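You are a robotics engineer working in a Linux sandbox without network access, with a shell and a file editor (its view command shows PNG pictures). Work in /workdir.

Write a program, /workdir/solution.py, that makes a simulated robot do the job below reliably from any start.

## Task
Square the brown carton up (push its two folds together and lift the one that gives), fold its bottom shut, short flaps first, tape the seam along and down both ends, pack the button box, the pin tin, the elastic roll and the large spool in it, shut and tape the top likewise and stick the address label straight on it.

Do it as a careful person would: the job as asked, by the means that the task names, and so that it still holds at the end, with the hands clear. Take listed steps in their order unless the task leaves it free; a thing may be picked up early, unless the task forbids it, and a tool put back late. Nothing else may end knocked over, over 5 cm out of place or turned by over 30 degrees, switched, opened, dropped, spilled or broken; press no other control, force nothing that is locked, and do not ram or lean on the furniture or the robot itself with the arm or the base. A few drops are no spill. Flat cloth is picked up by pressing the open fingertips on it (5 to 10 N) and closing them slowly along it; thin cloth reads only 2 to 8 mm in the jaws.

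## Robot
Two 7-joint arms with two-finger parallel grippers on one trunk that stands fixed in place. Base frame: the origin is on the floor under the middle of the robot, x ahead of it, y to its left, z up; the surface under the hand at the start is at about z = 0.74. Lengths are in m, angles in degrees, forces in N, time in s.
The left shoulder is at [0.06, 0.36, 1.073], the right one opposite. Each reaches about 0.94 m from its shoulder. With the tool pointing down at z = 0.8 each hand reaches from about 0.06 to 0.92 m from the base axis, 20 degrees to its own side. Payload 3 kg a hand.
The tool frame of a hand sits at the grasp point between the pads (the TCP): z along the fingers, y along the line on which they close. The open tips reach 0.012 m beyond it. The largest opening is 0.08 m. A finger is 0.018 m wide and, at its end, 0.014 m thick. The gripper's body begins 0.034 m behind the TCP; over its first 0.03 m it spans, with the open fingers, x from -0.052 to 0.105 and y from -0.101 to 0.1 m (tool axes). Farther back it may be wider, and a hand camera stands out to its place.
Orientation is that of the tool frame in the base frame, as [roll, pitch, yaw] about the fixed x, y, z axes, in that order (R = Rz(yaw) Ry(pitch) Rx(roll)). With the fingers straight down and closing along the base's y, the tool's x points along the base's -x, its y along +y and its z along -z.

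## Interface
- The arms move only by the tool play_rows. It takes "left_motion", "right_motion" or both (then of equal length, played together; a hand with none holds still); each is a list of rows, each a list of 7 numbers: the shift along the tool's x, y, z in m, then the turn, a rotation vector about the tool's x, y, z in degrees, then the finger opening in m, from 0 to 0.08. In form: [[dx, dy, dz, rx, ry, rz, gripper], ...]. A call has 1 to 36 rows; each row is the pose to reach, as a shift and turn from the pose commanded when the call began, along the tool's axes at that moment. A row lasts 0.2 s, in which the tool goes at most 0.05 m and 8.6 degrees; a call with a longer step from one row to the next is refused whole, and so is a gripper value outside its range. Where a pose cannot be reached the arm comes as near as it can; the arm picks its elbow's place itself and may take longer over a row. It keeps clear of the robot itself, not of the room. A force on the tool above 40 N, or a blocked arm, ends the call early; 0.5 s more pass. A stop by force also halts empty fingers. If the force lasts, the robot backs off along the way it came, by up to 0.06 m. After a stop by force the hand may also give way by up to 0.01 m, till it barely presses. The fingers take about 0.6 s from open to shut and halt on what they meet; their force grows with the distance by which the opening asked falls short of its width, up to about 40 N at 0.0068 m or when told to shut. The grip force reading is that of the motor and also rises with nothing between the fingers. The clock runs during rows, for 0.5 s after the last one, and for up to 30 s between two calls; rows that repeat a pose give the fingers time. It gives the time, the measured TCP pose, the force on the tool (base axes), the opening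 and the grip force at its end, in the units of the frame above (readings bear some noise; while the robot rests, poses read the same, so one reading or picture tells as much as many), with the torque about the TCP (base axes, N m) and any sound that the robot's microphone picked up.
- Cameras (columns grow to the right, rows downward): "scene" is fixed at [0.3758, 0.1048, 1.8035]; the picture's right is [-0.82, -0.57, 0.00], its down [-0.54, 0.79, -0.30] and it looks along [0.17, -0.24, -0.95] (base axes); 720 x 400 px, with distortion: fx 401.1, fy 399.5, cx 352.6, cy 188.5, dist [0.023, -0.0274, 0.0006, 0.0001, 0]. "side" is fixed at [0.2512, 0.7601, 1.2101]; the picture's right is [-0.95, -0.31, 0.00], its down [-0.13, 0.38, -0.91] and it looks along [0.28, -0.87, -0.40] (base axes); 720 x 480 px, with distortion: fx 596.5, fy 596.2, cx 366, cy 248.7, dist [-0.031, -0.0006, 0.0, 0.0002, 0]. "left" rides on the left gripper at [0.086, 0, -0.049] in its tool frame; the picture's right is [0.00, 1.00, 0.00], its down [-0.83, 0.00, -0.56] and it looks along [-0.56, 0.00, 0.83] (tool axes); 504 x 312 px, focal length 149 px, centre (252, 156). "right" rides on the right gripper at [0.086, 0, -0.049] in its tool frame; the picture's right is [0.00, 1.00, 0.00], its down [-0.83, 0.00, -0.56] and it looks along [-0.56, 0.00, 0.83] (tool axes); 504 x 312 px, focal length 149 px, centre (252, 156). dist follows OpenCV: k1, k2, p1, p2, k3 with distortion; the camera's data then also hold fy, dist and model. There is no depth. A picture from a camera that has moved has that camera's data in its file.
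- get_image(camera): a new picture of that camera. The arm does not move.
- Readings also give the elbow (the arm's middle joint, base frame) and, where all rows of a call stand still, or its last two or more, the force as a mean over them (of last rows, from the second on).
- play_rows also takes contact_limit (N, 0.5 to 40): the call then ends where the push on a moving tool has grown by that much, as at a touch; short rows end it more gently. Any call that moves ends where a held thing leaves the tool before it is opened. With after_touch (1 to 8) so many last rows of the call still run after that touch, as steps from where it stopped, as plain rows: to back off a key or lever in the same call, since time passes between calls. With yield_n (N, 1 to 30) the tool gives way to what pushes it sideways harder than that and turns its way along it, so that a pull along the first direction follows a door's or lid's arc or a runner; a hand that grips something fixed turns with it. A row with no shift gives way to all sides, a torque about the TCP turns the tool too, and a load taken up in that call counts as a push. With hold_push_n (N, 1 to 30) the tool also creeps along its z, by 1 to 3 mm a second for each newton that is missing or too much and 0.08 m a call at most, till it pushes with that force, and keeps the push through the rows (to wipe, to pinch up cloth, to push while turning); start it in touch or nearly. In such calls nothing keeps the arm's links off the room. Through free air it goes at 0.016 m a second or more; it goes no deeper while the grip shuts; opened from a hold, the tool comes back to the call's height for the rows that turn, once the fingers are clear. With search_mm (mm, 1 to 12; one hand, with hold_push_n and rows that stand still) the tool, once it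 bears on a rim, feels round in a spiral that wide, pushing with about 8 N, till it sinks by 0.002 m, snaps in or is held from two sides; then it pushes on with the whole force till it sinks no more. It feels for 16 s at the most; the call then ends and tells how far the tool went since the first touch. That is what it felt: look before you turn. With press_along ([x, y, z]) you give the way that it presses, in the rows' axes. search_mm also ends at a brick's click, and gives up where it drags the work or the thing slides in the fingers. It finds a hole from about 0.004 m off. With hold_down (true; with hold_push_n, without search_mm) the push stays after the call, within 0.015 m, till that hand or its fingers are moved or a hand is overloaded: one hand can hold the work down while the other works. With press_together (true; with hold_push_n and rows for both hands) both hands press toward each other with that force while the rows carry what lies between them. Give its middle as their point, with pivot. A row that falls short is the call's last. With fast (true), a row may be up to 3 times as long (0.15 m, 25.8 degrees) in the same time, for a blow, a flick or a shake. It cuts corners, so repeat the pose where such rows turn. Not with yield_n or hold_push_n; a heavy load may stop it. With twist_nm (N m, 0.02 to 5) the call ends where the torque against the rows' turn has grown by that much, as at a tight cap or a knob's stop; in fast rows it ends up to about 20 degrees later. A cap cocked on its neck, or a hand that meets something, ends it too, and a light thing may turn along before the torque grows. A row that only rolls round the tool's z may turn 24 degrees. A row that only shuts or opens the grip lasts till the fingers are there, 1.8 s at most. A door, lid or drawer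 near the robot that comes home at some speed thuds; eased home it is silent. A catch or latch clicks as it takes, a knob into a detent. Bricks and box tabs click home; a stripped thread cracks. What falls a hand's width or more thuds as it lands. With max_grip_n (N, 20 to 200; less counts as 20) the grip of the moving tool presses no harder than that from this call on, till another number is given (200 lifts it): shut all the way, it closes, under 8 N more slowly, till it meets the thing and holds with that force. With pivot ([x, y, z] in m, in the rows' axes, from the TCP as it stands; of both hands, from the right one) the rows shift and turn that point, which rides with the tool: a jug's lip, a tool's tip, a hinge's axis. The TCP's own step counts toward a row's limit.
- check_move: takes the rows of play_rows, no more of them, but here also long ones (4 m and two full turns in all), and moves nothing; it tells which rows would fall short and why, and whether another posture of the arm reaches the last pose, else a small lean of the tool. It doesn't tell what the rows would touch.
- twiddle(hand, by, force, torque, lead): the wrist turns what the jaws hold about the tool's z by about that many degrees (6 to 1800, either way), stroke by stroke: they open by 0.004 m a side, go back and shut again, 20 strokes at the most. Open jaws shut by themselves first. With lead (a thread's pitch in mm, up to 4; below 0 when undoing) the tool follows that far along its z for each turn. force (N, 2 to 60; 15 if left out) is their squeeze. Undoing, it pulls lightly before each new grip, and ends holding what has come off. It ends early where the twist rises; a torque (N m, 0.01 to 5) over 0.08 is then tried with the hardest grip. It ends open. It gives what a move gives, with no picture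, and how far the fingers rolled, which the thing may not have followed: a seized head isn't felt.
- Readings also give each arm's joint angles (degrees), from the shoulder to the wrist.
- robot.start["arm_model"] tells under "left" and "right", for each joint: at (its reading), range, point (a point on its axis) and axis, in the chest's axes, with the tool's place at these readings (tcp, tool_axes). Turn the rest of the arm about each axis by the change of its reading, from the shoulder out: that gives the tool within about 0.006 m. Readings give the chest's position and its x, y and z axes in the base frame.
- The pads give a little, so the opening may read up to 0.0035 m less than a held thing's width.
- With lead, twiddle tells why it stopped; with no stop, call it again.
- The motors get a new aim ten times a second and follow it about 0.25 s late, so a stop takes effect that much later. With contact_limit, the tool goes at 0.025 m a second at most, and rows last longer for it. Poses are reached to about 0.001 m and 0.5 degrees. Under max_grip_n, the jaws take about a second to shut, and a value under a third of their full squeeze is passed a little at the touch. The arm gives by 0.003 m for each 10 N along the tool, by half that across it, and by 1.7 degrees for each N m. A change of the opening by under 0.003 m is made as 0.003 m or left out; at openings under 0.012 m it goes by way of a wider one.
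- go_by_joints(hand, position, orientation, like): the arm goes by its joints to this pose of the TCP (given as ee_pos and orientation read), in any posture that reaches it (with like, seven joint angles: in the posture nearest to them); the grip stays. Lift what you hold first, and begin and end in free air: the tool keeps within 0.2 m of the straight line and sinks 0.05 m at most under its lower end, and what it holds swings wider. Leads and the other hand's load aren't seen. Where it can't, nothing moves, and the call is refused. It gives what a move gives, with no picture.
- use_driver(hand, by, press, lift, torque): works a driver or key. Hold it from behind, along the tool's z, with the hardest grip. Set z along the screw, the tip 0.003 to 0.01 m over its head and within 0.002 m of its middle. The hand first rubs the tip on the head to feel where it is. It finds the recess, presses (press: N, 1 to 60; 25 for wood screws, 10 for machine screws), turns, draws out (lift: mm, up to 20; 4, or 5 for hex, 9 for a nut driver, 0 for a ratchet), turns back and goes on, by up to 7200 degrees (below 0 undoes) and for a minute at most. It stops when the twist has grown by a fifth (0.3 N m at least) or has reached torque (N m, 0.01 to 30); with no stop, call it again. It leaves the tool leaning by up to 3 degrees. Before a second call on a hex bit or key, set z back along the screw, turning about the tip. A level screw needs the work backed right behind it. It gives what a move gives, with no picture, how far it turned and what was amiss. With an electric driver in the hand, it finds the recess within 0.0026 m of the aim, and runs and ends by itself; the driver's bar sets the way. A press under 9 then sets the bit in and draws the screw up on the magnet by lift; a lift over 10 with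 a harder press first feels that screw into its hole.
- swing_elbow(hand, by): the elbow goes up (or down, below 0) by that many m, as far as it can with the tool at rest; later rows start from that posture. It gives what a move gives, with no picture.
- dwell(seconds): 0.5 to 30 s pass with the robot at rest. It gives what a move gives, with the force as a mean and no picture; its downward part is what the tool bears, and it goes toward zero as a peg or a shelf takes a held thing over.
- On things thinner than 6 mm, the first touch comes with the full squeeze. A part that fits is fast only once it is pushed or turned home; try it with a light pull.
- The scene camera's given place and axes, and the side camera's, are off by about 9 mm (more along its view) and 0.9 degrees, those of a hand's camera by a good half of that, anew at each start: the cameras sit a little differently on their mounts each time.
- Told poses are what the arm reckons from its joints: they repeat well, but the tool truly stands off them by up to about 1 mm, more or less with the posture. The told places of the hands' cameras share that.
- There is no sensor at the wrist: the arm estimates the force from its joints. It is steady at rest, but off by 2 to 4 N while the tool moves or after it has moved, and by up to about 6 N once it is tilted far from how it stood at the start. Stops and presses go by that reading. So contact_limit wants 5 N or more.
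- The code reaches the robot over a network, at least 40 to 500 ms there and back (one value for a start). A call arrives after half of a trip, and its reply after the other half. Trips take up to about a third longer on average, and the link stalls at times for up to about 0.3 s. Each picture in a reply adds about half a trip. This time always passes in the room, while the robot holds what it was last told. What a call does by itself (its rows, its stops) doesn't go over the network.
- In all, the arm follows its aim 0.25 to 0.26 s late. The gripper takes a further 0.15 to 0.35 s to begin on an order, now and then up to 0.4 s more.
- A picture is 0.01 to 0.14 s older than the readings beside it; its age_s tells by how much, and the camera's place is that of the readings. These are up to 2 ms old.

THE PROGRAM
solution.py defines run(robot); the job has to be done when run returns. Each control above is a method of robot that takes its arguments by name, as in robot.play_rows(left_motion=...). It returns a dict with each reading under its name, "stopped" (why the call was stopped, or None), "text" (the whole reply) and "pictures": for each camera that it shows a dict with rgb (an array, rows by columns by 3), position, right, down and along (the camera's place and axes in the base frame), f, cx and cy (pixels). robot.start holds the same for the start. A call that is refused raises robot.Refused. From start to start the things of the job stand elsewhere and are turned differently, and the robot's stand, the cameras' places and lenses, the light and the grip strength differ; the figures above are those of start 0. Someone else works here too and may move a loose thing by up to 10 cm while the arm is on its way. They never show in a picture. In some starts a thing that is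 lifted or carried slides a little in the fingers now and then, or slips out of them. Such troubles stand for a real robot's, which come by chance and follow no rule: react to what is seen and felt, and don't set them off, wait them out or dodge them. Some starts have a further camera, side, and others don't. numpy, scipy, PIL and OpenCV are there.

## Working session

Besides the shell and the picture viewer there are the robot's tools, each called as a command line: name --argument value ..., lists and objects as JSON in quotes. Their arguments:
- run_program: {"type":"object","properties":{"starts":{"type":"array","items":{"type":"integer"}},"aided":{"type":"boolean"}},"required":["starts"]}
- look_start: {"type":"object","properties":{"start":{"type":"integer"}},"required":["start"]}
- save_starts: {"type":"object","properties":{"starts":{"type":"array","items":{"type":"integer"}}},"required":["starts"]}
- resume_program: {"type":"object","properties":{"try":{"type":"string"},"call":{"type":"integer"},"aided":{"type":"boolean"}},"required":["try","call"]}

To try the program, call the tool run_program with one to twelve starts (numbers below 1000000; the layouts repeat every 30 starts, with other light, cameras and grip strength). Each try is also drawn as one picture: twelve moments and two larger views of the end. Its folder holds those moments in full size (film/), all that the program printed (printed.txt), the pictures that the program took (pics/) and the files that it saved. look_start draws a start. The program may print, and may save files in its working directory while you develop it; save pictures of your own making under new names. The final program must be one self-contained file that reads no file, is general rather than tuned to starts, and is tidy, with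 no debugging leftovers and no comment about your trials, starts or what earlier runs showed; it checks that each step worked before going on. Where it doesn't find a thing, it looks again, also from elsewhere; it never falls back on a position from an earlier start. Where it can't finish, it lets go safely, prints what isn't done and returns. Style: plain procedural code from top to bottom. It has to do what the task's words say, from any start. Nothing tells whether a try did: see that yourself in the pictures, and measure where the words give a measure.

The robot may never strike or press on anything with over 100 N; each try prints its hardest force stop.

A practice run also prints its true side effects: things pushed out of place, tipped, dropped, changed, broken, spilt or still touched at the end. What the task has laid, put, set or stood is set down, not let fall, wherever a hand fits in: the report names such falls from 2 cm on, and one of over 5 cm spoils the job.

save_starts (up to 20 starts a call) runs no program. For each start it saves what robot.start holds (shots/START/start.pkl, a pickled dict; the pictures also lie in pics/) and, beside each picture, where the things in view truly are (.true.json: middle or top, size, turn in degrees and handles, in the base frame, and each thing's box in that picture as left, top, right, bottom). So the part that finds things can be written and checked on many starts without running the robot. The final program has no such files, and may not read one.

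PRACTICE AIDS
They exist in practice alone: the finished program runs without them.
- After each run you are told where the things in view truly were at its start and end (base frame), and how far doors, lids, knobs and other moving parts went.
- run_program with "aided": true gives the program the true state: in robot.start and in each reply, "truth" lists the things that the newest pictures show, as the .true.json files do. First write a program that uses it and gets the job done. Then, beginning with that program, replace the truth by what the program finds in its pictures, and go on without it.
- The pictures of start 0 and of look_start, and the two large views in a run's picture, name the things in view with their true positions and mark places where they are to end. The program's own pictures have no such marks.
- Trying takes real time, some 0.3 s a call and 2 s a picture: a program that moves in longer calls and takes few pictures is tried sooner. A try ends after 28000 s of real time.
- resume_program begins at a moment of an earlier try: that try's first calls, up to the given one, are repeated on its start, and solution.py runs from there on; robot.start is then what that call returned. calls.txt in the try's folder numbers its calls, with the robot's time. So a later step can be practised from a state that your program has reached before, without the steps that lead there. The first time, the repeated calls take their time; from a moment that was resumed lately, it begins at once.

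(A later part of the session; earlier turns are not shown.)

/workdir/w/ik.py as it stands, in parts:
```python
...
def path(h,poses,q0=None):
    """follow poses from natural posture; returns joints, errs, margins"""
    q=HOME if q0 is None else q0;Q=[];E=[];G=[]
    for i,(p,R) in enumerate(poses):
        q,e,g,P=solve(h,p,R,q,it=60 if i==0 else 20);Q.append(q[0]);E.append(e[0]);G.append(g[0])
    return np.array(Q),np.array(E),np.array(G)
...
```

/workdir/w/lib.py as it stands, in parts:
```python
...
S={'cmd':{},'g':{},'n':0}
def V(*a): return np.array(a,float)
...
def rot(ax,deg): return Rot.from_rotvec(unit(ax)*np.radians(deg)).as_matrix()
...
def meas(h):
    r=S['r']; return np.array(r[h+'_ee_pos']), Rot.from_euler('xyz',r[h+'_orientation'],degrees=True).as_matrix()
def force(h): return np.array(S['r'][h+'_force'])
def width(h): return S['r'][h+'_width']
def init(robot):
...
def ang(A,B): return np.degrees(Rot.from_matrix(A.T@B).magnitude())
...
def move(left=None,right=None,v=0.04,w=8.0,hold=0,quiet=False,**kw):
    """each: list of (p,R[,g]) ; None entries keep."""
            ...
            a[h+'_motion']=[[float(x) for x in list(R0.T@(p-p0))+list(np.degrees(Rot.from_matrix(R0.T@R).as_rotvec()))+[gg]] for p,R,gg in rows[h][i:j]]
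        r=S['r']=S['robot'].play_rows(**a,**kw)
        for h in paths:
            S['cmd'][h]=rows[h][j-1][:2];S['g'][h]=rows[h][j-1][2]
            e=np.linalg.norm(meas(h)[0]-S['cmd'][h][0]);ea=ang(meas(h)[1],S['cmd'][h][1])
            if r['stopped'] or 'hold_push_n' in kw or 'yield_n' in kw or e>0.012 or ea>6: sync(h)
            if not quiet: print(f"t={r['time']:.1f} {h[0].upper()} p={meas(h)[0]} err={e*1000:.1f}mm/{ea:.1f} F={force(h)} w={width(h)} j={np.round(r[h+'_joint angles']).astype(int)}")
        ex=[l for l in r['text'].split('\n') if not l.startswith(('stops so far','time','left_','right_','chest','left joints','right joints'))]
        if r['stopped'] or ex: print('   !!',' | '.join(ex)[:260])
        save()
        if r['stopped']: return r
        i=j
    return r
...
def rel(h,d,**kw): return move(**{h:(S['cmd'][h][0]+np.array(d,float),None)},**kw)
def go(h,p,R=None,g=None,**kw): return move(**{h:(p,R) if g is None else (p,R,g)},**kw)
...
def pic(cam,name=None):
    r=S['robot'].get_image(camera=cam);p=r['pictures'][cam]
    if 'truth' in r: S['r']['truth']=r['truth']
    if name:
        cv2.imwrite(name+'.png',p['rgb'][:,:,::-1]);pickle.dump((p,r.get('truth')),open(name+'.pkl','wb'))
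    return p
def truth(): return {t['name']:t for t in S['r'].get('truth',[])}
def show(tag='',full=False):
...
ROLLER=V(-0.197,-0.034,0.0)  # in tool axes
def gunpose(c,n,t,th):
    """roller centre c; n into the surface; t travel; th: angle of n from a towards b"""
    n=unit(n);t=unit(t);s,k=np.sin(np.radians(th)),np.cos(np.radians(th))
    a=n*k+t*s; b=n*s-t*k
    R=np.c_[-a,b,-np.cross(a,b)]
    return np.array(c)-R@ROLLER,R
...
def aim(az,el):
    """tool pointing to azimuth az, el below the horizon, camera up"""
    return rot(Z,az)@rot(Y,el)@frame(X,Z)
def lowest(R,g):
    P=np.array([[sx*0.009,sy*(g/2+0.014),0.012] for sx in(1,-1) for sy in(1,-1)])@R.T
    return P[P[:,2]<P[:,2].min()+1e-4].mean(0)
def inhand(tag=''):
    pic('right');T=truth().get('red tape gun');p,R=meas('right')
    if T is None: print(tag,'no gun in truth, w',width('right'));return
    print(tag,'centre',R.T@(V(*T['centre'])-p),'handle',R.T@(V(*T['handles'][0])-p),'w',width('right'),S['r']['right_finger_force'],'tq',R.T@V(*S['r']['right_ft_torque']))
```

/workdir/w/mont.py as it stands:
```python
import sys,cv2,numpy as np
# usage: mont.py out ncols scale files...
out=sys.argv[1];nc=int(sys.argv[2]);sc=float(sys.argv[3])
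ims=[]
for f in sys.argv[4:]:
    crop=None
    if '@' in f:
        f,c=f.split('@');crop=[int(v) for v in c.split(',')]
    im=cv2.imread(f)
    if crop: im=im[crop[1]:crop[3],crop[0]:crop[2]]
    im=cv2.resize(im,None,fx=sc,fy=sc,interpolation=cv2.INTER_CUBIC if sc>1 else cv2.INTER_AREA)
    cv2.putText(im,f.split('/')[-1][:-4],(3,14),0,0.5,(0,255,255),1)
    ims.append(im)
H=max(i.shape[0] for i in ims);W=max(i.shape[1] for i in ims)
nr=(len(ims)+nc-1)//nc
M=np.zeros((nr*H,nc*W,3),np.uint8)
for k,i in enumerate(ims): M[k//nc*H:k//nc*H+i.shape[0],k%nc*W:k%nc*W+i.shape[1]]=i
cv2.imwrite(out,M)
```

View /workdir/w/a.png

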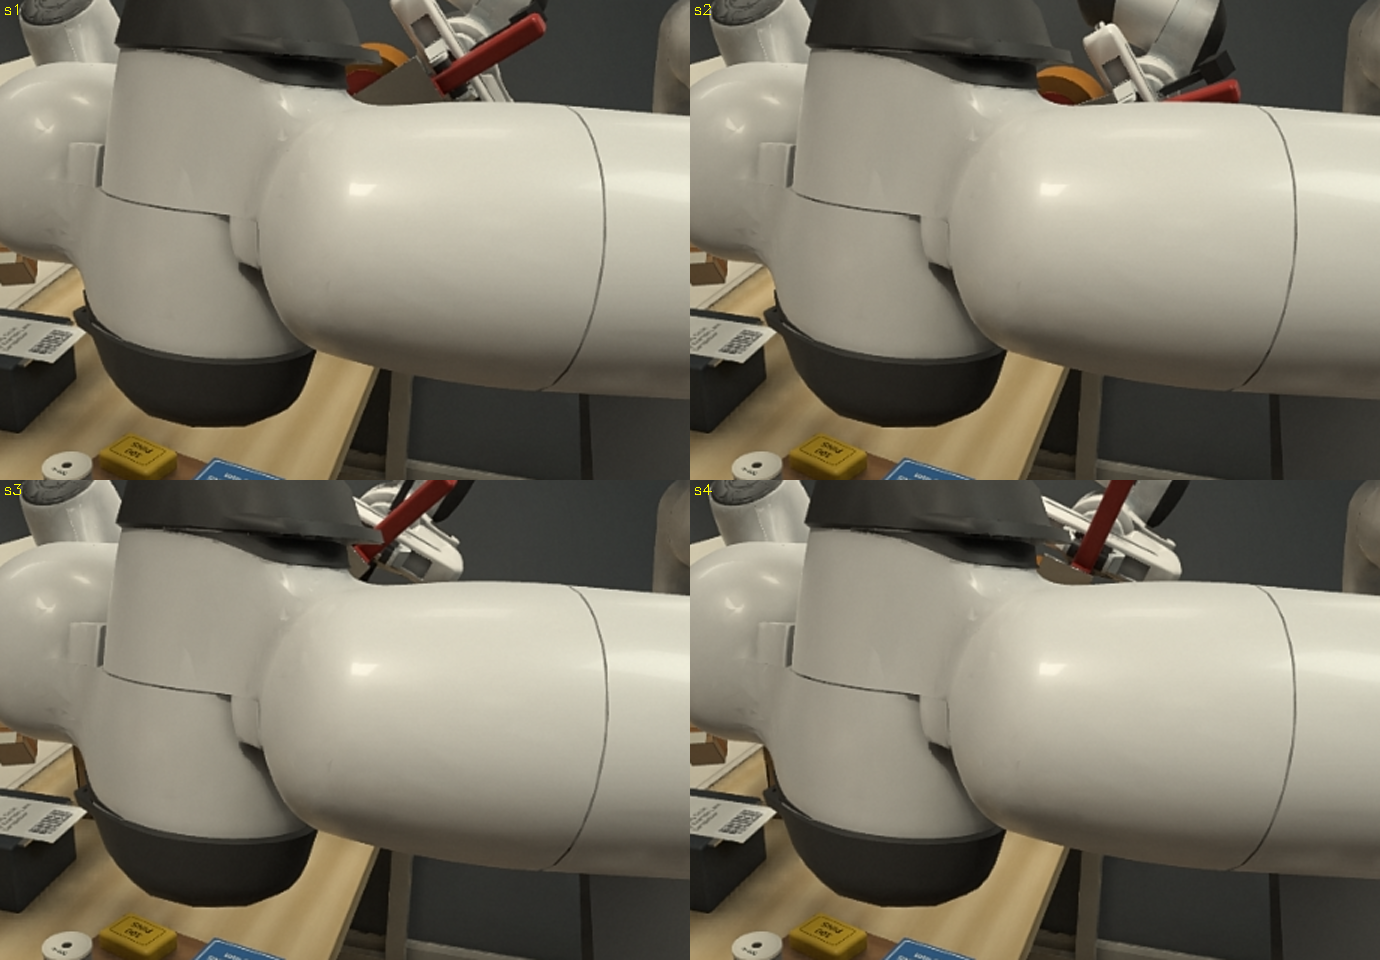

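```bash
cd /workdir; cat >> w/lib.py <<'E'
CAM=V(0.086,0,-0.049);CAMDIR=V(-0.56,0,0.83)
def viewpose(eye,az,el):
    """hand pose with its camera at eye, looking toward az, el below the horizon"""
    R=aim(az,el-34);return np.array(eye)-R@CAM,R
def brief(tag=''):
    r=S['r'];h=[l[7:] for l in r['text'].split('\n') if l.startswith('heard')]
    print(tag,'F',np.round(force('right'),1),'w',width('right'),'err',np.round(1000*(meas('right')[0]-S['cmd']['right'][0]),1),round(ang(meas('right')[1],S['cmd']['right'][1]),1),h)
E
cat > solution.py <<'E'
import sys;sys.path.insert(0,'/workdir/w')
from lib import *
import lib
def run(robot):
    init(robot);S['showgun']=False;lib.ROLLER[0]=-0.192
    c=V(0.589,-0.171,0.914);u=rot(Z,4)@X;v=np.cross(Z,u)
    move(left=[(S['cmd']['left'][0]+0.04*Z+0.05*v-0.03*u,None),(c-0.06*u+0.18*v+0.05*Z,aim(-70,55),0.08),viewpose(c-0.02*u+0.19*v+0.09*Z,-86,60)],quiet=True)
    print(S['r']['left_joint angles']);pic('left','a0');show('free')
    x=0.035
    go('right',*gunpose(c+x*u+0.009*Z,-Z,-u,-10),v=0.006,hold=2,quiet=True);brief('down')
    for th in (-10,-20,-30,-38,-46,-54):
        go('right',*gunpose(c+x*u+0.009*Z,-Z,-u,th),v=0.012,w=2,hold=2,quiet=True);brief('tilt %d'%th)
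        x-=0.018
        go('right',*gunpose(c+x*u+0.009*Z,-Z,-u,th),v=0.006,w=2,hold=2,quiet=True);brief('roll')
        pic('left','a%d'%-th);pic('side','s%d'%-th)
    rel('right',0.03*Z,v=0.006,hold=2,quiet=True);brief('lift');pic('left','a99');pic('side','s99')
E
```

```text
(no output)
```

resume_program --try "042_start0" --call 178 --aided true

```text
start 0: the program ran to its end; ended at 363 s after 30 calls; force stops 0; side effects: np gun is still touched; picture: runs/044_start0/film.png
truly, at the start (base frame, m): brown carton middle [0.58, -0.15, 0.742], turned -90.0 degrees; button box middle [0.453, 0.183, 0.76], turned -11.0 degrees; brown carton inside top [0.535, -0.15, 0.813], turned -90.0 degrees; pin tin middle [0.554, 0.158, 0.758], turned -19.0 degrees; elastic roll middle [0.474, 0.268, 0.76], turned -14.0 degrees; large spool middle [0.575, 0.244, 0.776], turned -14.0 degrees; address label middle [0.719, 0.07, 0.815], turned -90.0 degrees; notions board middle [0.514, 0.213, 0.744], turned -14.0 degrees; grey cardigan middle [0.745, 0.309, 0.768], its own corners (two of the hem, then the upper outer ends) [[0.753, 0.383, 0.743], [0.815, 0.23, 0.743], [0.744, 0.255, 0.745], [0.688, 0.311, 0.742]], the middle of its top edge [0.802, 0.337, 0.742], 16% lying open; brown carton back top flap middle [0.666, -0.29, 0.751], turned to 0.0 degrees (shut 90.0, open 0.0); brown carton back wall middle [0.58, -0.29, 0.751], turned to 178.0 degrees (shut 90.0, open 0.0); brown carton back bottom flap middle [0.494, -0.29, 0.751], turned to 0.0 degrees (shut 90.0, open 0.0); label feeder middle [0.745, 0.07, 0.777], turned -90.0 degrees; brown carton front top flap middle [0.666, -0.15, 0.742], turned to 0.0 degrees (shut 90.0, open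 0.0); brown carton left top flap middle [0.662, -0.12, 0.748], turned to 0.0 degrees (shut 90.0, open 0.0); brown carton left wall middle [0.58, -0.12, 0.748], turned to 2.0 degrees (shut 90.0, open 0.0)
truly, at the end (base frame, m): brown carton middle [0.584, -0.098, 0.861], turned -176.0 degrees; button box middle [0.453, 0.183, 0.76], turned -11.0 degrees; brown carton inside top [0.589, -0.17, 0.906], turned -176.0 degrees; pin tin middle [0.554, 0.158, 0.758], turned -19.0 degrees; elastic roll middle [0.474, 0.268, 0.76], turned -14.0 degrees; large spool middle [0.575, 0.244, 0.776], turned -14.0 degrees; address label middle [0.719, 0.071, 0.815], turned -90.0 degrees; red tape gun middle [0.43, -0.18, 1.078], turned 4.0 degrees; brown carton front bottom flap middle [0.587, -0.134, 0.912], turned to 90.2 degrees (shut 90.0, open 0.0); brown carton front top flap middle [0.584, -0.099, 0.775], turned to 1.1 degrees (shut 90.0, open 0.0); brown carton right bottom flap middle [0.522, -0.175, 0.908], turned to 89.9 degrees (shut 90.0, open 0.0); brown carton left bottom flap middle [0.654, -0.166, 0.908], turned to 89.9 degrees (shut 90.0, open 0.0); brown carton right wall middle [0.487, -0.177, 0.861], turned to 89.6 degrees (shut 90.0, open 0.0); brown carton back bottom flap middle [0.59, -0.206, 0.912], turned to 90.2 degrees (shut 90.0, open 0.0); brown carton right top flap middle [0.487, -0.177, 0.779], turned to -0.0 degrees (shut 90.0, open 0.0); label feeder middle [0.745, 0.07, 0.777], turned -90.0 degrees
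truly, parts that move: brown carton back top flap turns from 90 (shut) to 0 (open) degrees: 0 at the start, 0 to 0 on the way, 0 at the end; brown carton back wall turns from 90 (shut) to 0 (open) degrees: 178 at the start, 90.4 to 178 on the way, 90.4 at the end; brown carton back bottom flap turns from 90 (shut) to 0 (open) degrees: 0 at the start, 0 to 90.3 on the way, 90.2 at the end; brown carton front top flap turns from 90 (shut) to 0 (open) degrees: 0 at the start, 0 to 1.1 on the way, 1.1 at the end; brown carton left top flap turns from 90 (shut) to 0 (open) degrees: 0 at the start, 0 to 0 on the way, 0 at the end; brown carton left wall turns from 90 (shut) to 0 (open) degrees: 2 at the start, 2 to 89.6 on the way, 89.6 at the end; brown carton right bottom flap turns from 90 (shut) to 0 (open) degrees: 89.9 at the start, 89.9 to 89.9 on the way, 89.9 at the end; brown carton right wall turns from 90 (shut) to 0 (open) degrees: 89.6 at the start, 89.6 to 89.6 on the way, 89.6 at the end
restored state of t= 331.2 now 331.5
[-23.2, 60.3, 45.9, 100.2, -128.1, -32.4, -130.5]
TRUTH free C [0.584, -0.099, 0.861] yaw -176.0 tilt 90 Bb=90 Bf=90 Bl=90 Br=90 Tf=1 Tr=-0 Wl=90 Wr=90
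down F [0.7 1.5 6.8] w 0.0218 err [-0.1  0.4  0.8] 0.1 []
tilt -10 F [0.7 1.6 6.8] w 0.0218 err [-0.1  0.4  0.8] 0.1 []
   !! heard: rip
roll F [1.6 1.3 6.8] w 0.0218 err [-0.3  0.8  0.7] 0.3 ['rip']
tilt -20 F [1.5 1.5 7.3] w 0.0218 err [-1.2  0.9  0.5] 0.5 []
   !! heard: rip
roll F [1.  1.6 5.3] w 0.0218 err [-0.6  0.7  0.5] 0.4 ['rip']
   !! heard: rip
tilt -30 F [0.7 1.3 3.4] w 0.0218 err [-0.5  0.4  0.4] 0.4 ['rip']
   !! heard: rip
roll F [0.5 1.3 4.2] w 0.0218 err [-0.1  1.1  0.3] 0.4 ['rip']
tilt -38 F [1.5 0.3 4.9] w 0.0218 err [-0.4  0.6  0.1] 0.4 []
   !! heard: rip
roll F [1.1 1.4 6. ] w 0.0218 err [-0.6  0.8  0.1] 0.4 ['rip']
tilt -46 F [1.7 0.5 6. ] w 0.0218 err [-0.5  0.8 -0.4] 0.5 []
   !! heard: rip
roll F [2.  1.3 5.7] w 0.0218 err [-0.9  1.1  0.2] 0.4 ['rip']
tilt -54 F [0.9 2.8 5.8] w 0.0218 err [-0.5  0.9  0.1] 0.2 []
   !! heard: rip
roll F [1.7 1.6 4.2] w 0.0218 err [-0.6  1.  -0.1] 0.4 ['rip']
lift F [1.  1.4 0.1] w 0.0218 err [-0.9  0.9 -0.3] 0.2 []
```

```bash
cd /workdir; r=runs/044_start0; python w/mont.py w/a.png 3 1.25 $(for k in 0 10 30 46 54 99; do echo $r/a$k.png@70,0,430,250; done) $(for k in 10 54 99; do echo $r/s$k.png@250,50,610,300; done)
```

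```text
(no output)
```

View /workdir/w/a.png

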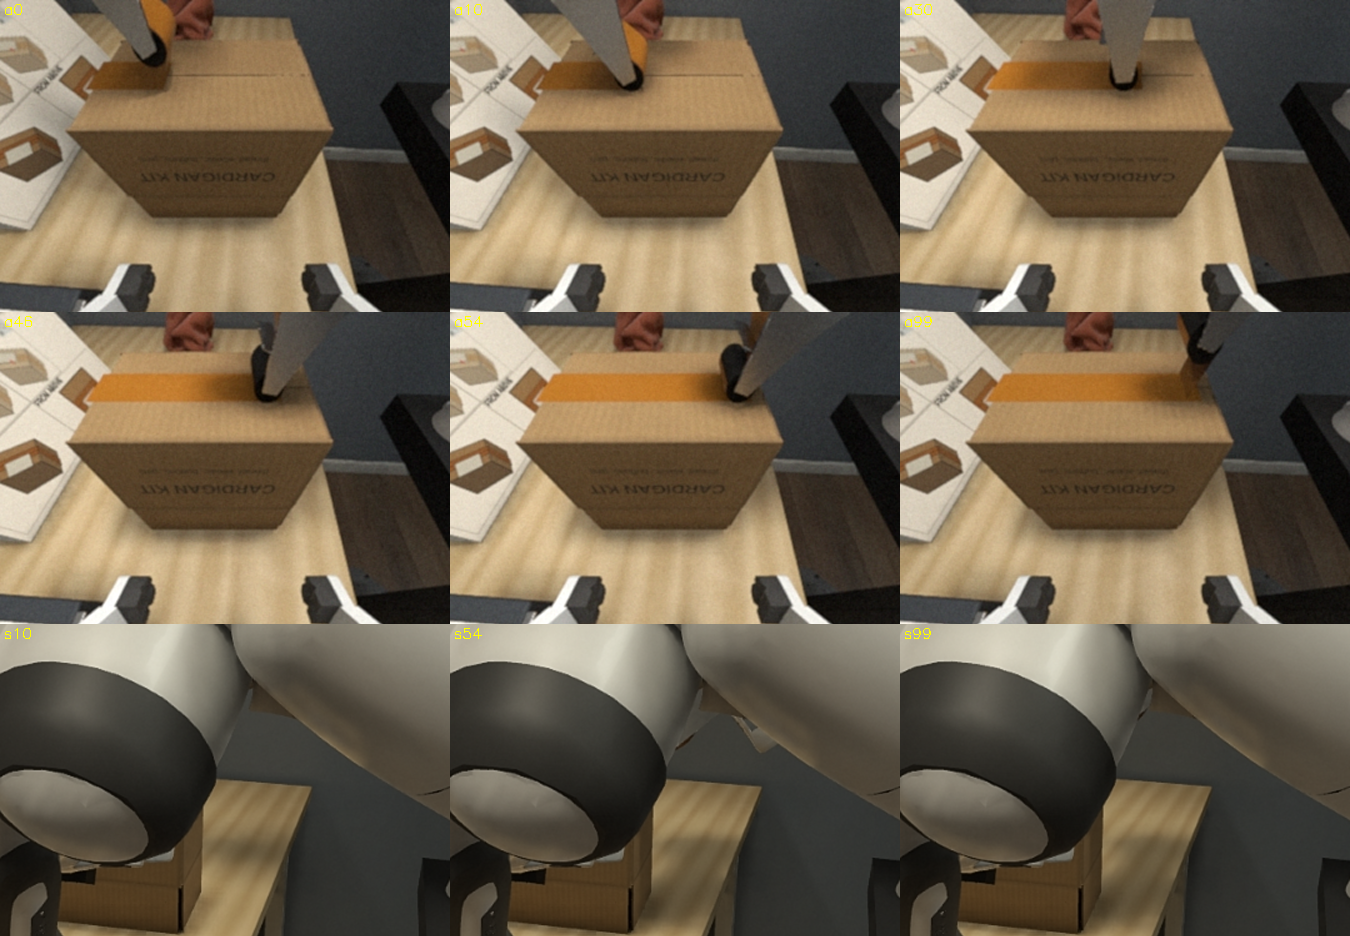

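```bash
cd /workdir; tail -1 runs/044_start0/calls.txt; sed -i "s/if r\['stopped'\] or ex: print/if r['stopped'] or (ex and not (quiet and len(ex)==1 and ex[0].startswith('heard'))): print/" w/lib.py; cat >> w/lib.py <<'E'
def cpos(): 
    T=truth().get('brown carton');return None if T is None else (T['centre'],T['yaw'],T['tilt'])
E
cat > solution.py <<'E'
import sys;sys.path.insert(0,'/workdir/w')
from lib import *
import lib
def run(robot):
    init(robot);S['showgun']=False;lib.ROLLER[0]=-0.192
    c=V(0.589,-0.171,0.914);u=rot(Z,4)@X;v=np.cross(Z,u)
    go('left',*viewpose(c-0.11*u+0.16*v+0.07*Z,-86,50),quiet=True)
    go('right',*gunpose(c-0.073*u+0.009*Z,-Z,-u,-54),v=0.006,hold=2,quiet=True);brief('down')
    go('right',*gunpose(c-0.1*u+0.009*Z,-Z,-u,-60),v=0.006,w=2,hold=2,quiet=True);brief('roll');pic('left','a1')
    e=c-0.1035*u-0.002*Z
    move(right=[gunpose(e+0.014*(Z*np.cos(np.radians(k))-u*np.sin(np.radians(k))),-Z,-u,-60) for k in (22,45,68,90)],v=0.004,hold=2,quiet=True);brief('round');print(cpos());pic('left','a2')
    for k,d in enumerate((0.025,0.05)):
        go('right',*gunpose(e-0.014*u-d*Z,-Z,-u,-60),v=0.005,hold=2,quiet=True);brief('wall');print(cpos());pic('left','b%d'%k)
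    for th in (42,52,62,72,82):
        d=max(0.011,0.0247*np.cos(np.radians(111.4-th)))
        go('right',*gunpose(e-(d-0.001)*u-0.05*Z,u,-Z,th),v=0.008,w=2,hold=2,quiet=True);brief(th);print(cpos());pic('left','c%d'%th)
    rel('right',-0.03*u,v=0.005,hold=2,quiet=True);brief('away');print(cpos());pic('left','d')
E
```

```text
208 363.3 s get_image
```

resume_program --try "044_start0" --call 208 --aided true

```text
start 0: the program ran to its end; ended at 391 s after 22 calls; force stops 0; side effects: np gun is still touched; picture: runs/045_start0/film.png
truly, at the start (base frame, m): brown carton middle [0.58, -0.15, 0.742], turned -90.0 degrees; button box middle [0.453, 0.183, 0.76], turned -11.0 degrees; brown carton inside top [0.535, -0.15, 0.813], turned -90.0 degrees; pin tin middle [0.554, 0.158, 0.758], turned -19.0 degrees; elastic roll middle [0.474, 0.268, 0.76], turned -14.0 degrees; large spool middle [0.575, 0.244, 0.776], turned -14.0 degrees; address label middle [0.719, 0.07, 0.815], turned -90.0 degrees; notions board middle [0.514, 0.213, 0.744], turned -14.0 degrees; grey cardigan middle [0.745, 0.309, 0.768], its own corners (two of the hem, then the upper outer ends) [[0.753, 0.383, 0.743], [0.815, 0.23, 0.743], [0.744, 0.255, 0.745], [0.688, 0.311, 0.742]], the middle of its top edge [0.802, 0.337, 0.742], 16% lying open; brown carton back top flap middle [0.666, -0.29, 0.751], turned to 0.0 degrees (shut 90.0, open 0.0); brown carton back wall middle [0.58, -0.29, 0.751], turned to 178.0 degrees (shut 90.0, open 0.0); brown carton back bottom flap middle [0.494, -0.29, 0.751], turned to 0.0 degrees (shut 90.0, open 0.0); label feeder middle [0.745, 0.07, 0.777], turned -90.0 degrees; brown carton front top flap middle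 [0.666, -0.15, 0.742], turned to 0.0 degrees (shut 90.0, open 0.0); brown carton left top flap middle [0.662, -0.12, 0.748], turned to 0.0 degrees (shut 90.0, open 0.0); brown carton left wall middle [0.58, -0.12, 0.748], turned to 2.0 degrees (shut 90.0, open 0.0)
truly, at the end (base frame, m): brown carton middle [0.61, -0.096, 0.861], turned -175.0 degrees; button box middle [0.453, 0.183, 0.76], turned -11.0 degrees; brown carton inside top [0.616, -0.167, 0.906], turned -175.0 degrees; pin tin middle [0.554, 0.158, 0.758], turned -19.0 degrees; elastic roll middle [0.474, 0.268, 0.76], turned -14.0 degrees; large spool middle [0.575, 0.244, 0.776], turned -14.0 degrees; address label middle [0.719, 0.071, 0.815], turned -90.0 degrees; red tape gun middle [0.466, -0.178, 1.01], turned 8.0 degrees; brown carton right wall middle [0.514, -0.176, 0.861], turned to 89.6 degrees (shut 90.0, open 0.0); brown carton right bottom flap middle [0.55, -0.173, 0.908], turned to 89.9 degrees (shut 90.0, open 0.0); brown carton front bottom flap middle [0.613, -0.131, 0.912], turned to 90.1 degrees (shut 90.0, open 0.0); brown carton right top flap middle [0.514, -0.176, 0.779], turned to -0.0 degrees (shut 90.0, open 0.0); brown carton front top flap middle [0.61, -0.097, 0.775], turned to 1.1 degrees (shut 90.0, open 0.0); brown carton back bottom flap middle [0.618, -0.204, 0.912], turned to 90.2 degrees (shut 90.0, open 0.0); brown carton left bottom flap middle [0.682, -0.161, 0.908], turned to 89.9 degrees (shut 90.0, open 0.0); notions board middle [0.514, 0.213, 0.744], turned -14.0 degrees
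truly, parts that move: brown carton back top flap turns from 90 (shut) to 0 (open) degrees: 0 at the start, 0 to 0 on the way, 0 at the end; brown carton back wall turns from 90 (shut) to 0 (open) degrees: 178 at the start, 90.4 to 178 on the way, 90.4 at the end; brown carton back bottom flap turns from 90 (shut) to 0 (open) degrees: 0 at the start, 0 to 90.3 on the way, 90.2 at the end; brown carton front top flap turns from 90 (shut) to 0 (open) degrees: 0 at the start, 0 to 1.1 on the way, 1.1 at the end; brown carton left top flap turns from 90 (shut) to 0 (open) degrees: 0 at the start, 0 to 0 on the way, 0 at the end; brown carton left wall turns from 90 (shut) to 0 (open) degrees: 2 at the start, 2 to 89.6 on the way, 89.6 at the end; brown carton right bottom flap turns from 90 (shut) to 0 (open) degrees: 89.9 at the start, 89.9 to 89.9 on the way, 89.9 at the end; brown carton right wall turns from 90 (shut) to 0 (open) degrees: 89.6 at the start, 89.6 to 89.6 on the way, 89.6 at the end
restored state of t= 363.0 now 363.3
down F [-0.1  0.3  3.6] w 0.0218 err [-0.5  0.6 -0.4] 0.4 []
roll F [-2.7  1.9  6.5] w 0.0218 err [-1.   1.3 -0.1] 0.2 ['rip']
round F [ 0.2  1.9 -1.1] w 0.0218 err [-0.5  1.4 -0.6] 0.2 []
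([0.584, -0.098, 0.861], -176.0, 90)
wall F [-0.2  2.7  0.3] w 0.0218 err [-0.7  1.4 -0.7] 0.2 []
([0.584, -0.098, 0.861], -176.0, 90)
wall F [0.6 1.5 0.6] w 0.0218 err [-0.9  0.9 -0.6] 0.2 []
([0.584, -0.098, 0.861], -176.0, 90)
42 F [-0.7  1.9  0.5] w 0.0218 err [-0.7  1.1 -0.6] 0.2 []
([0.587, -0.098, 0.861], -176.0, 90)
52 F [0.3 0.8 0.1] w 0.0218 err [-0.6  0.8 -0.2] 0.3 []
([0.587, -0.098, 0.861], -176.0, 90)
62 F [ 0.5  0.6 -0.1] w 0.0218 err [-1.1  0.3 -0.3] 0.2 []
([0.588, -0.098, 0.861], -176.0, 90)
72 F [-0.3  1.4  0.4] w 0.0218 err [-0.7  1.4 -0.9] 0.4 []
([0.595, -0.097, 0.861], -175.0, 90)
82 F [0.  1.  0.3] w 0.0218 err [-0.5  0.8 -0.9] 0.2 []
([0.61, -0.096, 0.861], -175.0, 90)
away F [ 1.5 -0.3  0.9] w 0.0218 err [-0.1  1.2 -0.9] 0.2 []
([0.61, -0.096, 0.861], -175.0, 90)
```

```bash
cd /workdir; r=runs/045_start0; python w/mont.py w/a.png 3 1.7 $(for k in a1 a2 b0 b1 c42 c52 c62 c82 d; do echo $r/$k.png@130,0,390,190; done)
```

```text
(no output)
```

View /workdir/w/a.png

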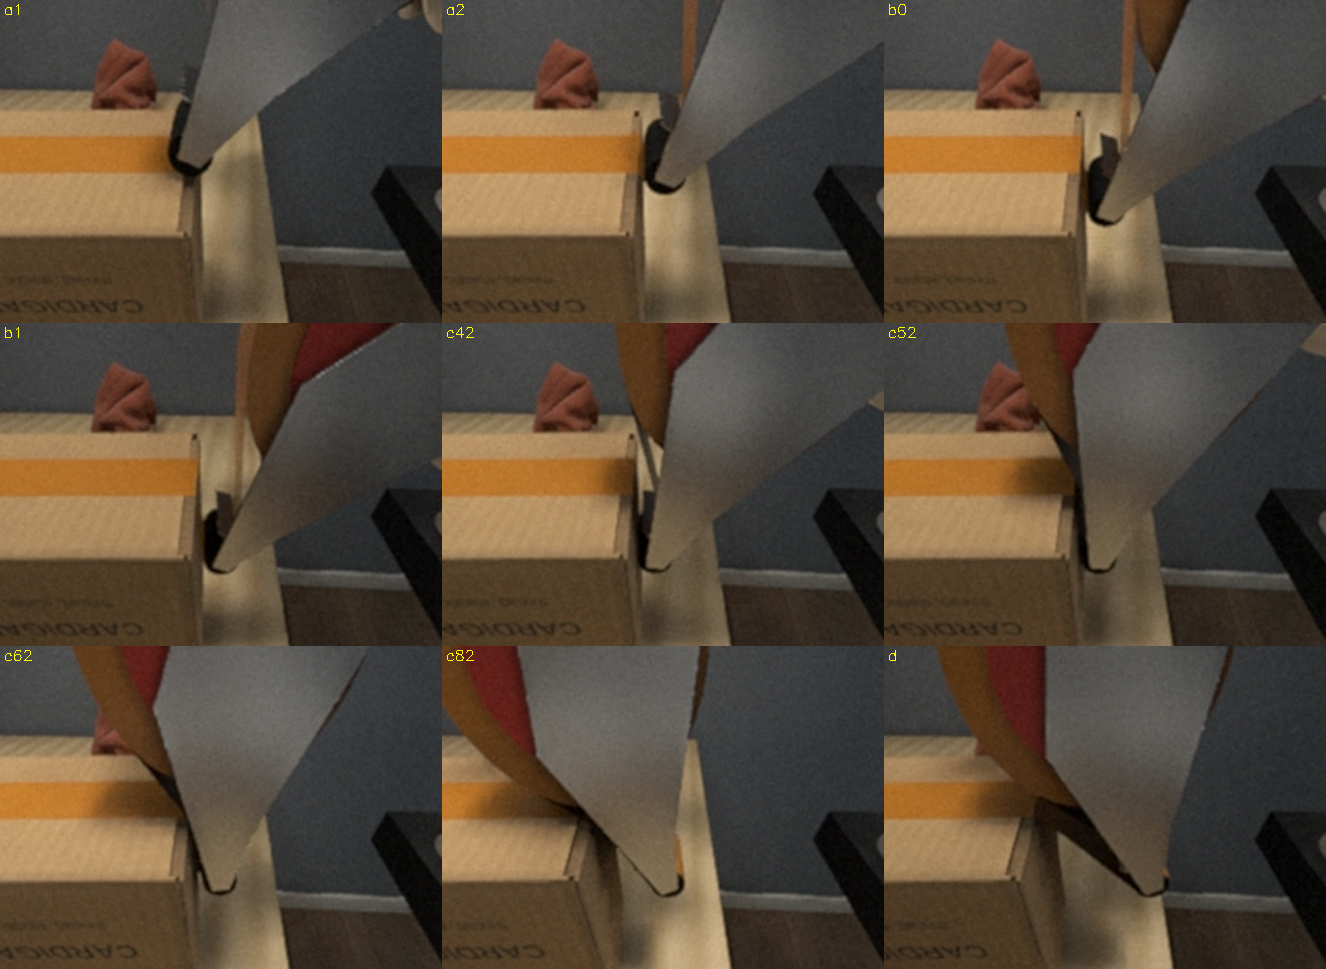

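```bash
cd /workdir; sed -n '209,216p' runs/045_start0/calls.txt; cat > solution.py <<'E'
import sys;sys.path.insert(0,'/workdir/w')
from lib import *
import lib
def run(robot):
    init(robot);S['showgun']=False;lib.ROLLER[0]=-0.192
    c=V(0.589,-0.171,0.914);u=rot(Z,4)@X;v=np.cross(Z,u)
    RH=aim(-70,65);p=c+0.06*u+0.05*v-lowest(RH,0)
    move(left=[(c-0.05*u+0.2*v+0.1*Z,aim(-70,50),0.0),(p+0.05*Z,RH)],quiet=True)
    go('left',p-0.009*Z,v=0.008,hold=2)
    e=c-0.1035*u-0.002*Z
    for d in (0.012,0.03,0.05):
        go('right',*gunpose(e-(0.011-min(0.005,d/3))*u-d*Z,-Z,-u,-60),v=0.004,hold=2,quiet=True);brief('wall');print(cpos())
    pic('left','b')
    for th in (38,46,54,62,70):
        d=max(0.011,0.0247*np.cos(np.radians(111.4-th)))
        go('right',*gunpose(e-(d-0.006)*u-0.05*Z,u,-Z,th),v=0.008,w=2,hold=2,quiet=True);brief(th);print(cpos())
        if 'snap' in S['r']['text']: break
    rel('right',-0.03*u,v=0.005,hold=2,quiet=True);brief('away');print(cpos())
    move(left=[(p+0.05*Z,RH),viewpose(c-0.16*u+0.17*v+0.07*Z,-70,50)+(0.08,)],quiet=True);pic('left','d')
E
```

```text
209 365.3 s play_rows
210 367.4 s play_rows
211 370.0 s play_rows
212 370.1 s get_image
213 373.0 s play_rows
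214 373.1 s get_image
215 375.2 s play_rows
216 375.3 s get_image
```

resume_program --try "045_start0" --call 214 --aided true

```text
start 0: the program ran to its end; ended at 401 s after 14 calls; force stops 0; side effects: np gun is still touched; picture: runs/046_start0/film.png
truly, at the start (base frame, m): brown carton middle [0.58, -0.15, 0.742], turned -90.0 degrees; button box middle [0.453, 0.183, 0.76], turned -11.0 degrees; brown carton inside top [0.535, -0.15, 0.813], turned -90.0 degrees; pin tin middle [0.554, 0.158, 0.758], turned -19.0 degrees; elastic roll middle [0.474, 0.268, 0.76], turned -14.0 degrees; large spool middle [0.575, 0.244, 0.776], turned -14.0 degrees; address label middle [0.719, 0.07, 0.815], turned -90.0 degrees; notions board middle [0.514, 0.213, 0.744], turned -14.0 degrees; grey cardigan middle [0.745, 0.309, 0.768], its own corners (two of the hem, then the upper outer ends) [[0.753, 0.383, 0.743], [0.815, 0.23, 0.743], [0.744, 0.255, 0.745], [0.688, 0.311, 0.742]], the middle of its top edge [0.802, 0.337, 0.742], 16% lying open; brown carton back top flap middle [0.666, -0.29, 0.751], turned to 0.0 degrees (shut 90.0, open 0.0); brown carton back wall middle [0.58, -0.29, 0.751], turned to 178.0 degrees (shut 90.0, open 0.0); brown carton back bottom flap middle [0.494, -0.29, 0.751], turned to 0.0 degrees (shut 90.0, open 0.0); label feeder middle [0.745, 0.07, 0.777], turned -90.0 degrees; brown carton front top flap middle [0.666, -0.15, 0.742], turned to 0.0 degrees (shut 90.0, open 0.0); brown carton left top flap middle [0.662, -0.12, 0.748], turned to 0.0 degrees (shut 90.0, open 0.0); brown carton left wall middle [0.58, -0.12, 0.748], turned to 2.0 degrees (shut 90.0, open 0.0)
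truly, at the end (base frame, m): brown carton middle [0.593, -0.097, 0.861], turned -175.0 degrees; button box middle [0.453, 0.183, 0.76], turned -11.0 degrees; brown carton inside top [0.6, -0.169, 0.906], turned -175.0 degrees; pin tin middle [0.554, 0.158, 0.758], turned -19.0 degrees; elastic roll middle [0.474, 0.268, 0.76], turned -14.0 degrees; large spool middle [0.575, 0.244, 0.776], turned -14.0 degrees; address label middle [0.719, 0.071, 0.815], turned -90.0 degrees; red tape gun middle [0.441, -0.18, 1.013], turned 4.0 degrees; brown carton right wall middle [0.498, -0.178, 0.861], turned to 89.6 degrees (shut 90.0, open 0.0); brown carton right bottom flap middle [0.533, -0.175, 0.908], turned to 89.9 degrees (shut 90.0, open 0.0); brown carton front bottom flap middle [0.596, -0.133, 0.912], turned to 90.2 degrees (shut 90.0, open 0.0); brown carton right top flap middle [0.498, -0.178, 0.779], turned to -0.0 degrees (shut 90.0, open 0.0); brown carton front top flap middle [0.593, -0.098, 0.775], turned to 0.9 degrees (shut 90.0, open 0.0); brown carton back bottom flap middle [0.602, -0.205, 0.912], turned to 90.1 degrees (shut 90.0, open 0.0); brown carton left bottom flap middle [0.665, -0.162, 0.908], turned to 89.9 degrees (shut 90.0, open 0.0); notions board middle [0.514, 0.213, 0.744], turned -14.0 degrees
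truly, parts that move: brown carton back top flap turns from 90 (shut) to 0 (open) degrees: 0 at the start, 0 to 0 on the way, 0 at the end; brown carton back wall turns from 90 (shut) to 0 (open) degrees: 178 at the start, 90.4 to 178 on the way, 90.4 at the end; brown carton back bottom flap turns from 90 (shut) to 0 (open) degrees: 0 at the start, 0 to 90.2 on the way, 90.1 at the end; brown carton front top flap turns from 90 (shut) to 0 (open) degrees: 0 at the start, 0 to 2 on the way, 0.9 at the end; brown carton left top flap turns from 90 (shut) to 0 (open) degrees: 0 at the start, 0 to 0 on the way, 0 at the end; brown carton left wall turns from 90 (shut) to 0 (open) degrees: 2 at the start, 2 to 89.6 on the way, 89.6 at the end; brown carton front bottom flap turns from 90 (shut) to 0 (open) degrees: 90.2 at the start, 90.2 to 90.2 on the way, 90.2 at the end; brown carton right bottom flap turns from 90 (shut) to 0 (open) degrees: 89.9 at the start, 89.9 to 89.9 on the way, 89.9 at the end
restored state of t= 373.0 now 373.1
t=379.8 L p=[ 0.647  -0.1212  0.9283] err=8.7mm/0.4 F=[-2.2 -0.3 13. ] w=0.0 j=[ -13   67   69   89  -63   46 -184]
wall F [-7.9  0.   7. ] w 0.0218 err [-2.9  1.2  1.2] 0.4 ['rip']
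([0.586, -0.098, 0.861], -176.0, 90)
wall F [-15.2  -1.6  19.6] w 0.0224 err [-4.9  1.5  3.7] 2.7 []
([0.594, -0.096, 0.861], -175.0, 90)
wall F [0.3 1.4 0.4] w 0.0221 err [-1.   1.2 -0.7] 0.1 []
([0.594, -0.097, 0.861], -175.0, 90)
38 F [-1.4  2.3 -0.2] w 0.0221 err [-0.6  0.8  0. ] 0.1 []
([0.594, -0.097, 0.861], -175.0, 90)
46 F [-1.3  0.4  0.1] w 0.0221 err [-0.7  1.4 -0.8] 0.3 []
([0.594, -0.098, 0.861], -175.0, 90)
54 F [-1.2  2.4  0.9] w 0.0221 err [-1.   0.5 -0.5] 0.1 []
([0.594, -0.098, 0.861], -175.0, 90)
62 F [ 0.3  1.6 -2.4] w 0.0221 err [-1.   1.2 -0.6] 0.2 []
([0.594, -0.098, 0.861], -175.0, 90)
70 F [-3.5  0.5  2.3] w 0.0221 err [-1.3  1.1 -0. ] 0.4 ['snap']
([0.593, -0.098, 0.861], -175.0, 90)
away F [ 0.4  1.9 -0.1] w 0.0221 err [-0.7  0.6 -0.8] 0.1 []
([0.593, -0.098, 0.861], -175.0, 90)
   !! left hand out of reach, approached as far as the arm can: row 9 (row 9: joint 2, 5 at its end (1 is at the shoulder); short by 0.009 m and 2.0 degrees)
```

```bash
cd /workdir; r=runs/046_start0; python w/mont.py w/a.png 2 1.3 $r/b.png $r/d.png; python - <<'E'
import cv2
a=cv2.imread('/workdir/w/a.png');f=cv2.imread('/workdir/runs/046_start0/film.png');print(f.shape)
f=f[600:];f=cv2.resize(f,(a.shape[1],int(f.shape[0]*a.shape[1]/f.shape[1])))
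import numpy as np;cv2.imwrite('/workdir/w/a.png',np.vstack([a,f]))
E
```

```text
(1000, 1280, 3)
```

View /workdir/w/a.png

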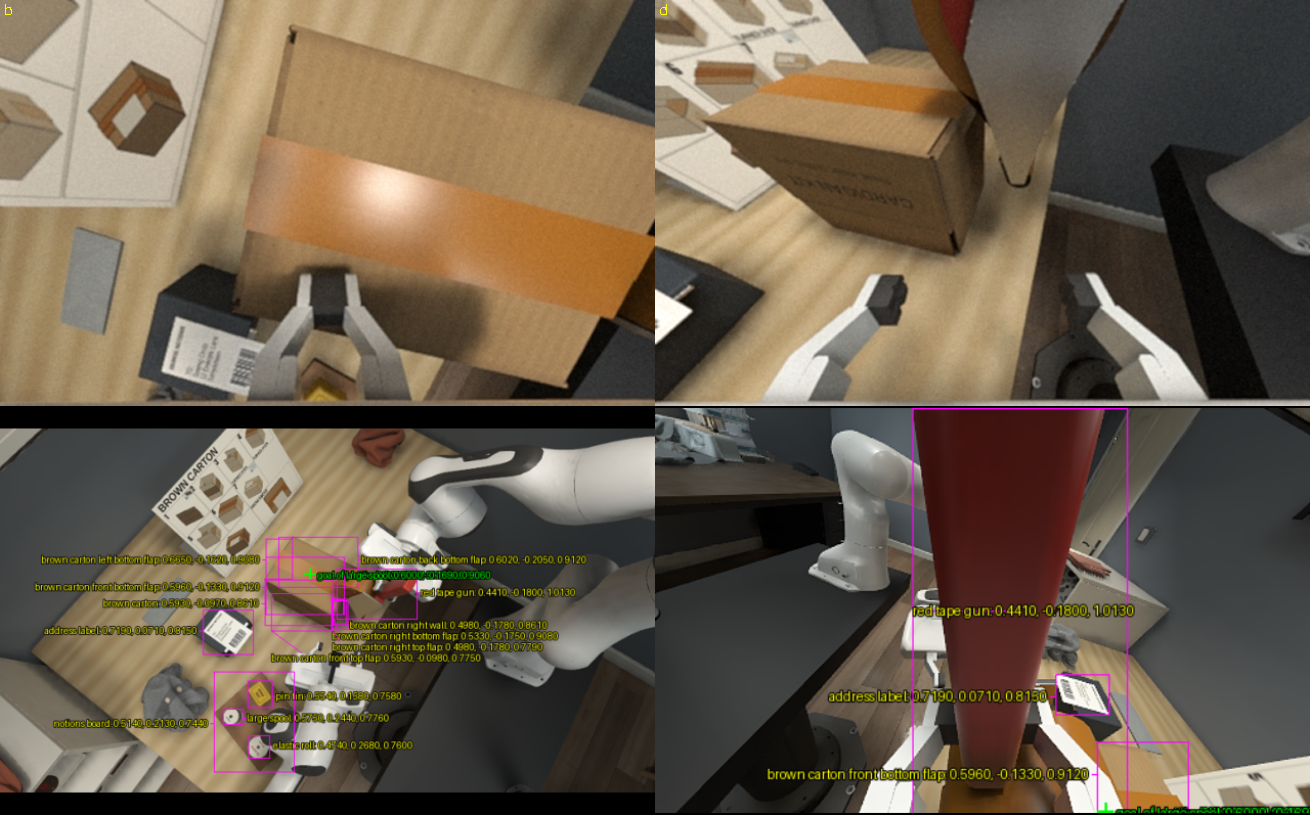

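```bash
cd /workdir; cat > solution.py <<'E'
import sys;sys.path.insert(0,'/workdir/w')
from lib import *
import lib
def run(robot):
    init(robot);S['showgun']=False;lib.ROLLER[0]=-0.192
    c=V(0.589,-0.171,0.914);u=rot(Z,4)@X;v=np.cross(Z,u)
    RH=aim(-70,65);p=c+0.06*u+0.05*v-lowest(RH,0)
    move(left=[(c-0.05*u+0.2*v+0.1*Z,aim(-70,50),0.0),(p+0.05*Z,RH)],quiet=True)
    go('left',p-0.016*Z,v=0.008,hold=2)
    e=c-0.1035*u-0.002*Z
    th=5
    go('right',*gunpose(e-0.016*u-0.006*Z,u,-Z,th),v=0.015,w=3,hold=2);brief('free')
    for o in (0.012,0.011,0.010):
        go('right',*gunpose(e-o*u-0.006*Z,u,-Z,th),v=0.004,hold=2,quiet=True);brief('in %.3f'%o)
    for d in (0.011,0.016,0.022,0.03,0.04,0.05,0.06):
        go('right',*gunpose(e-0.010*u-d*Z,u,-Z,th),v=0.003,hold=2,quiet=True);brief('wall %.3f'%d)
    print(cpos())
    for th in (20,35,45,50,55,60,65,70):
        go('right',*gunpose(e-0.010*u-d*Z,u,-Z,th),v=0.008,w=2,hold=2,quiet=True);brief(th)
        if 'snap' in S['r']['text']: break
    print(cpos())
    rel('right',-0.03*u,v=0.005,hold=2,quiet=True);brief('away');print(cpos())
    move(right=[(S['cmd']['right'][0]+0.1*Z,None),(V(0.45,-0.4,1.15),None)],v=0.02,quiet=True)
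    move(left=[(p+0.08*Z,RH),(V(0.45,-0.08,1.06),aim(-30,80),0.08),viewpose(V(0.37,-0.17,1.0),0,50)],quiet=True);pic('left','d');inhand()
E
```

```text
(no output)
```

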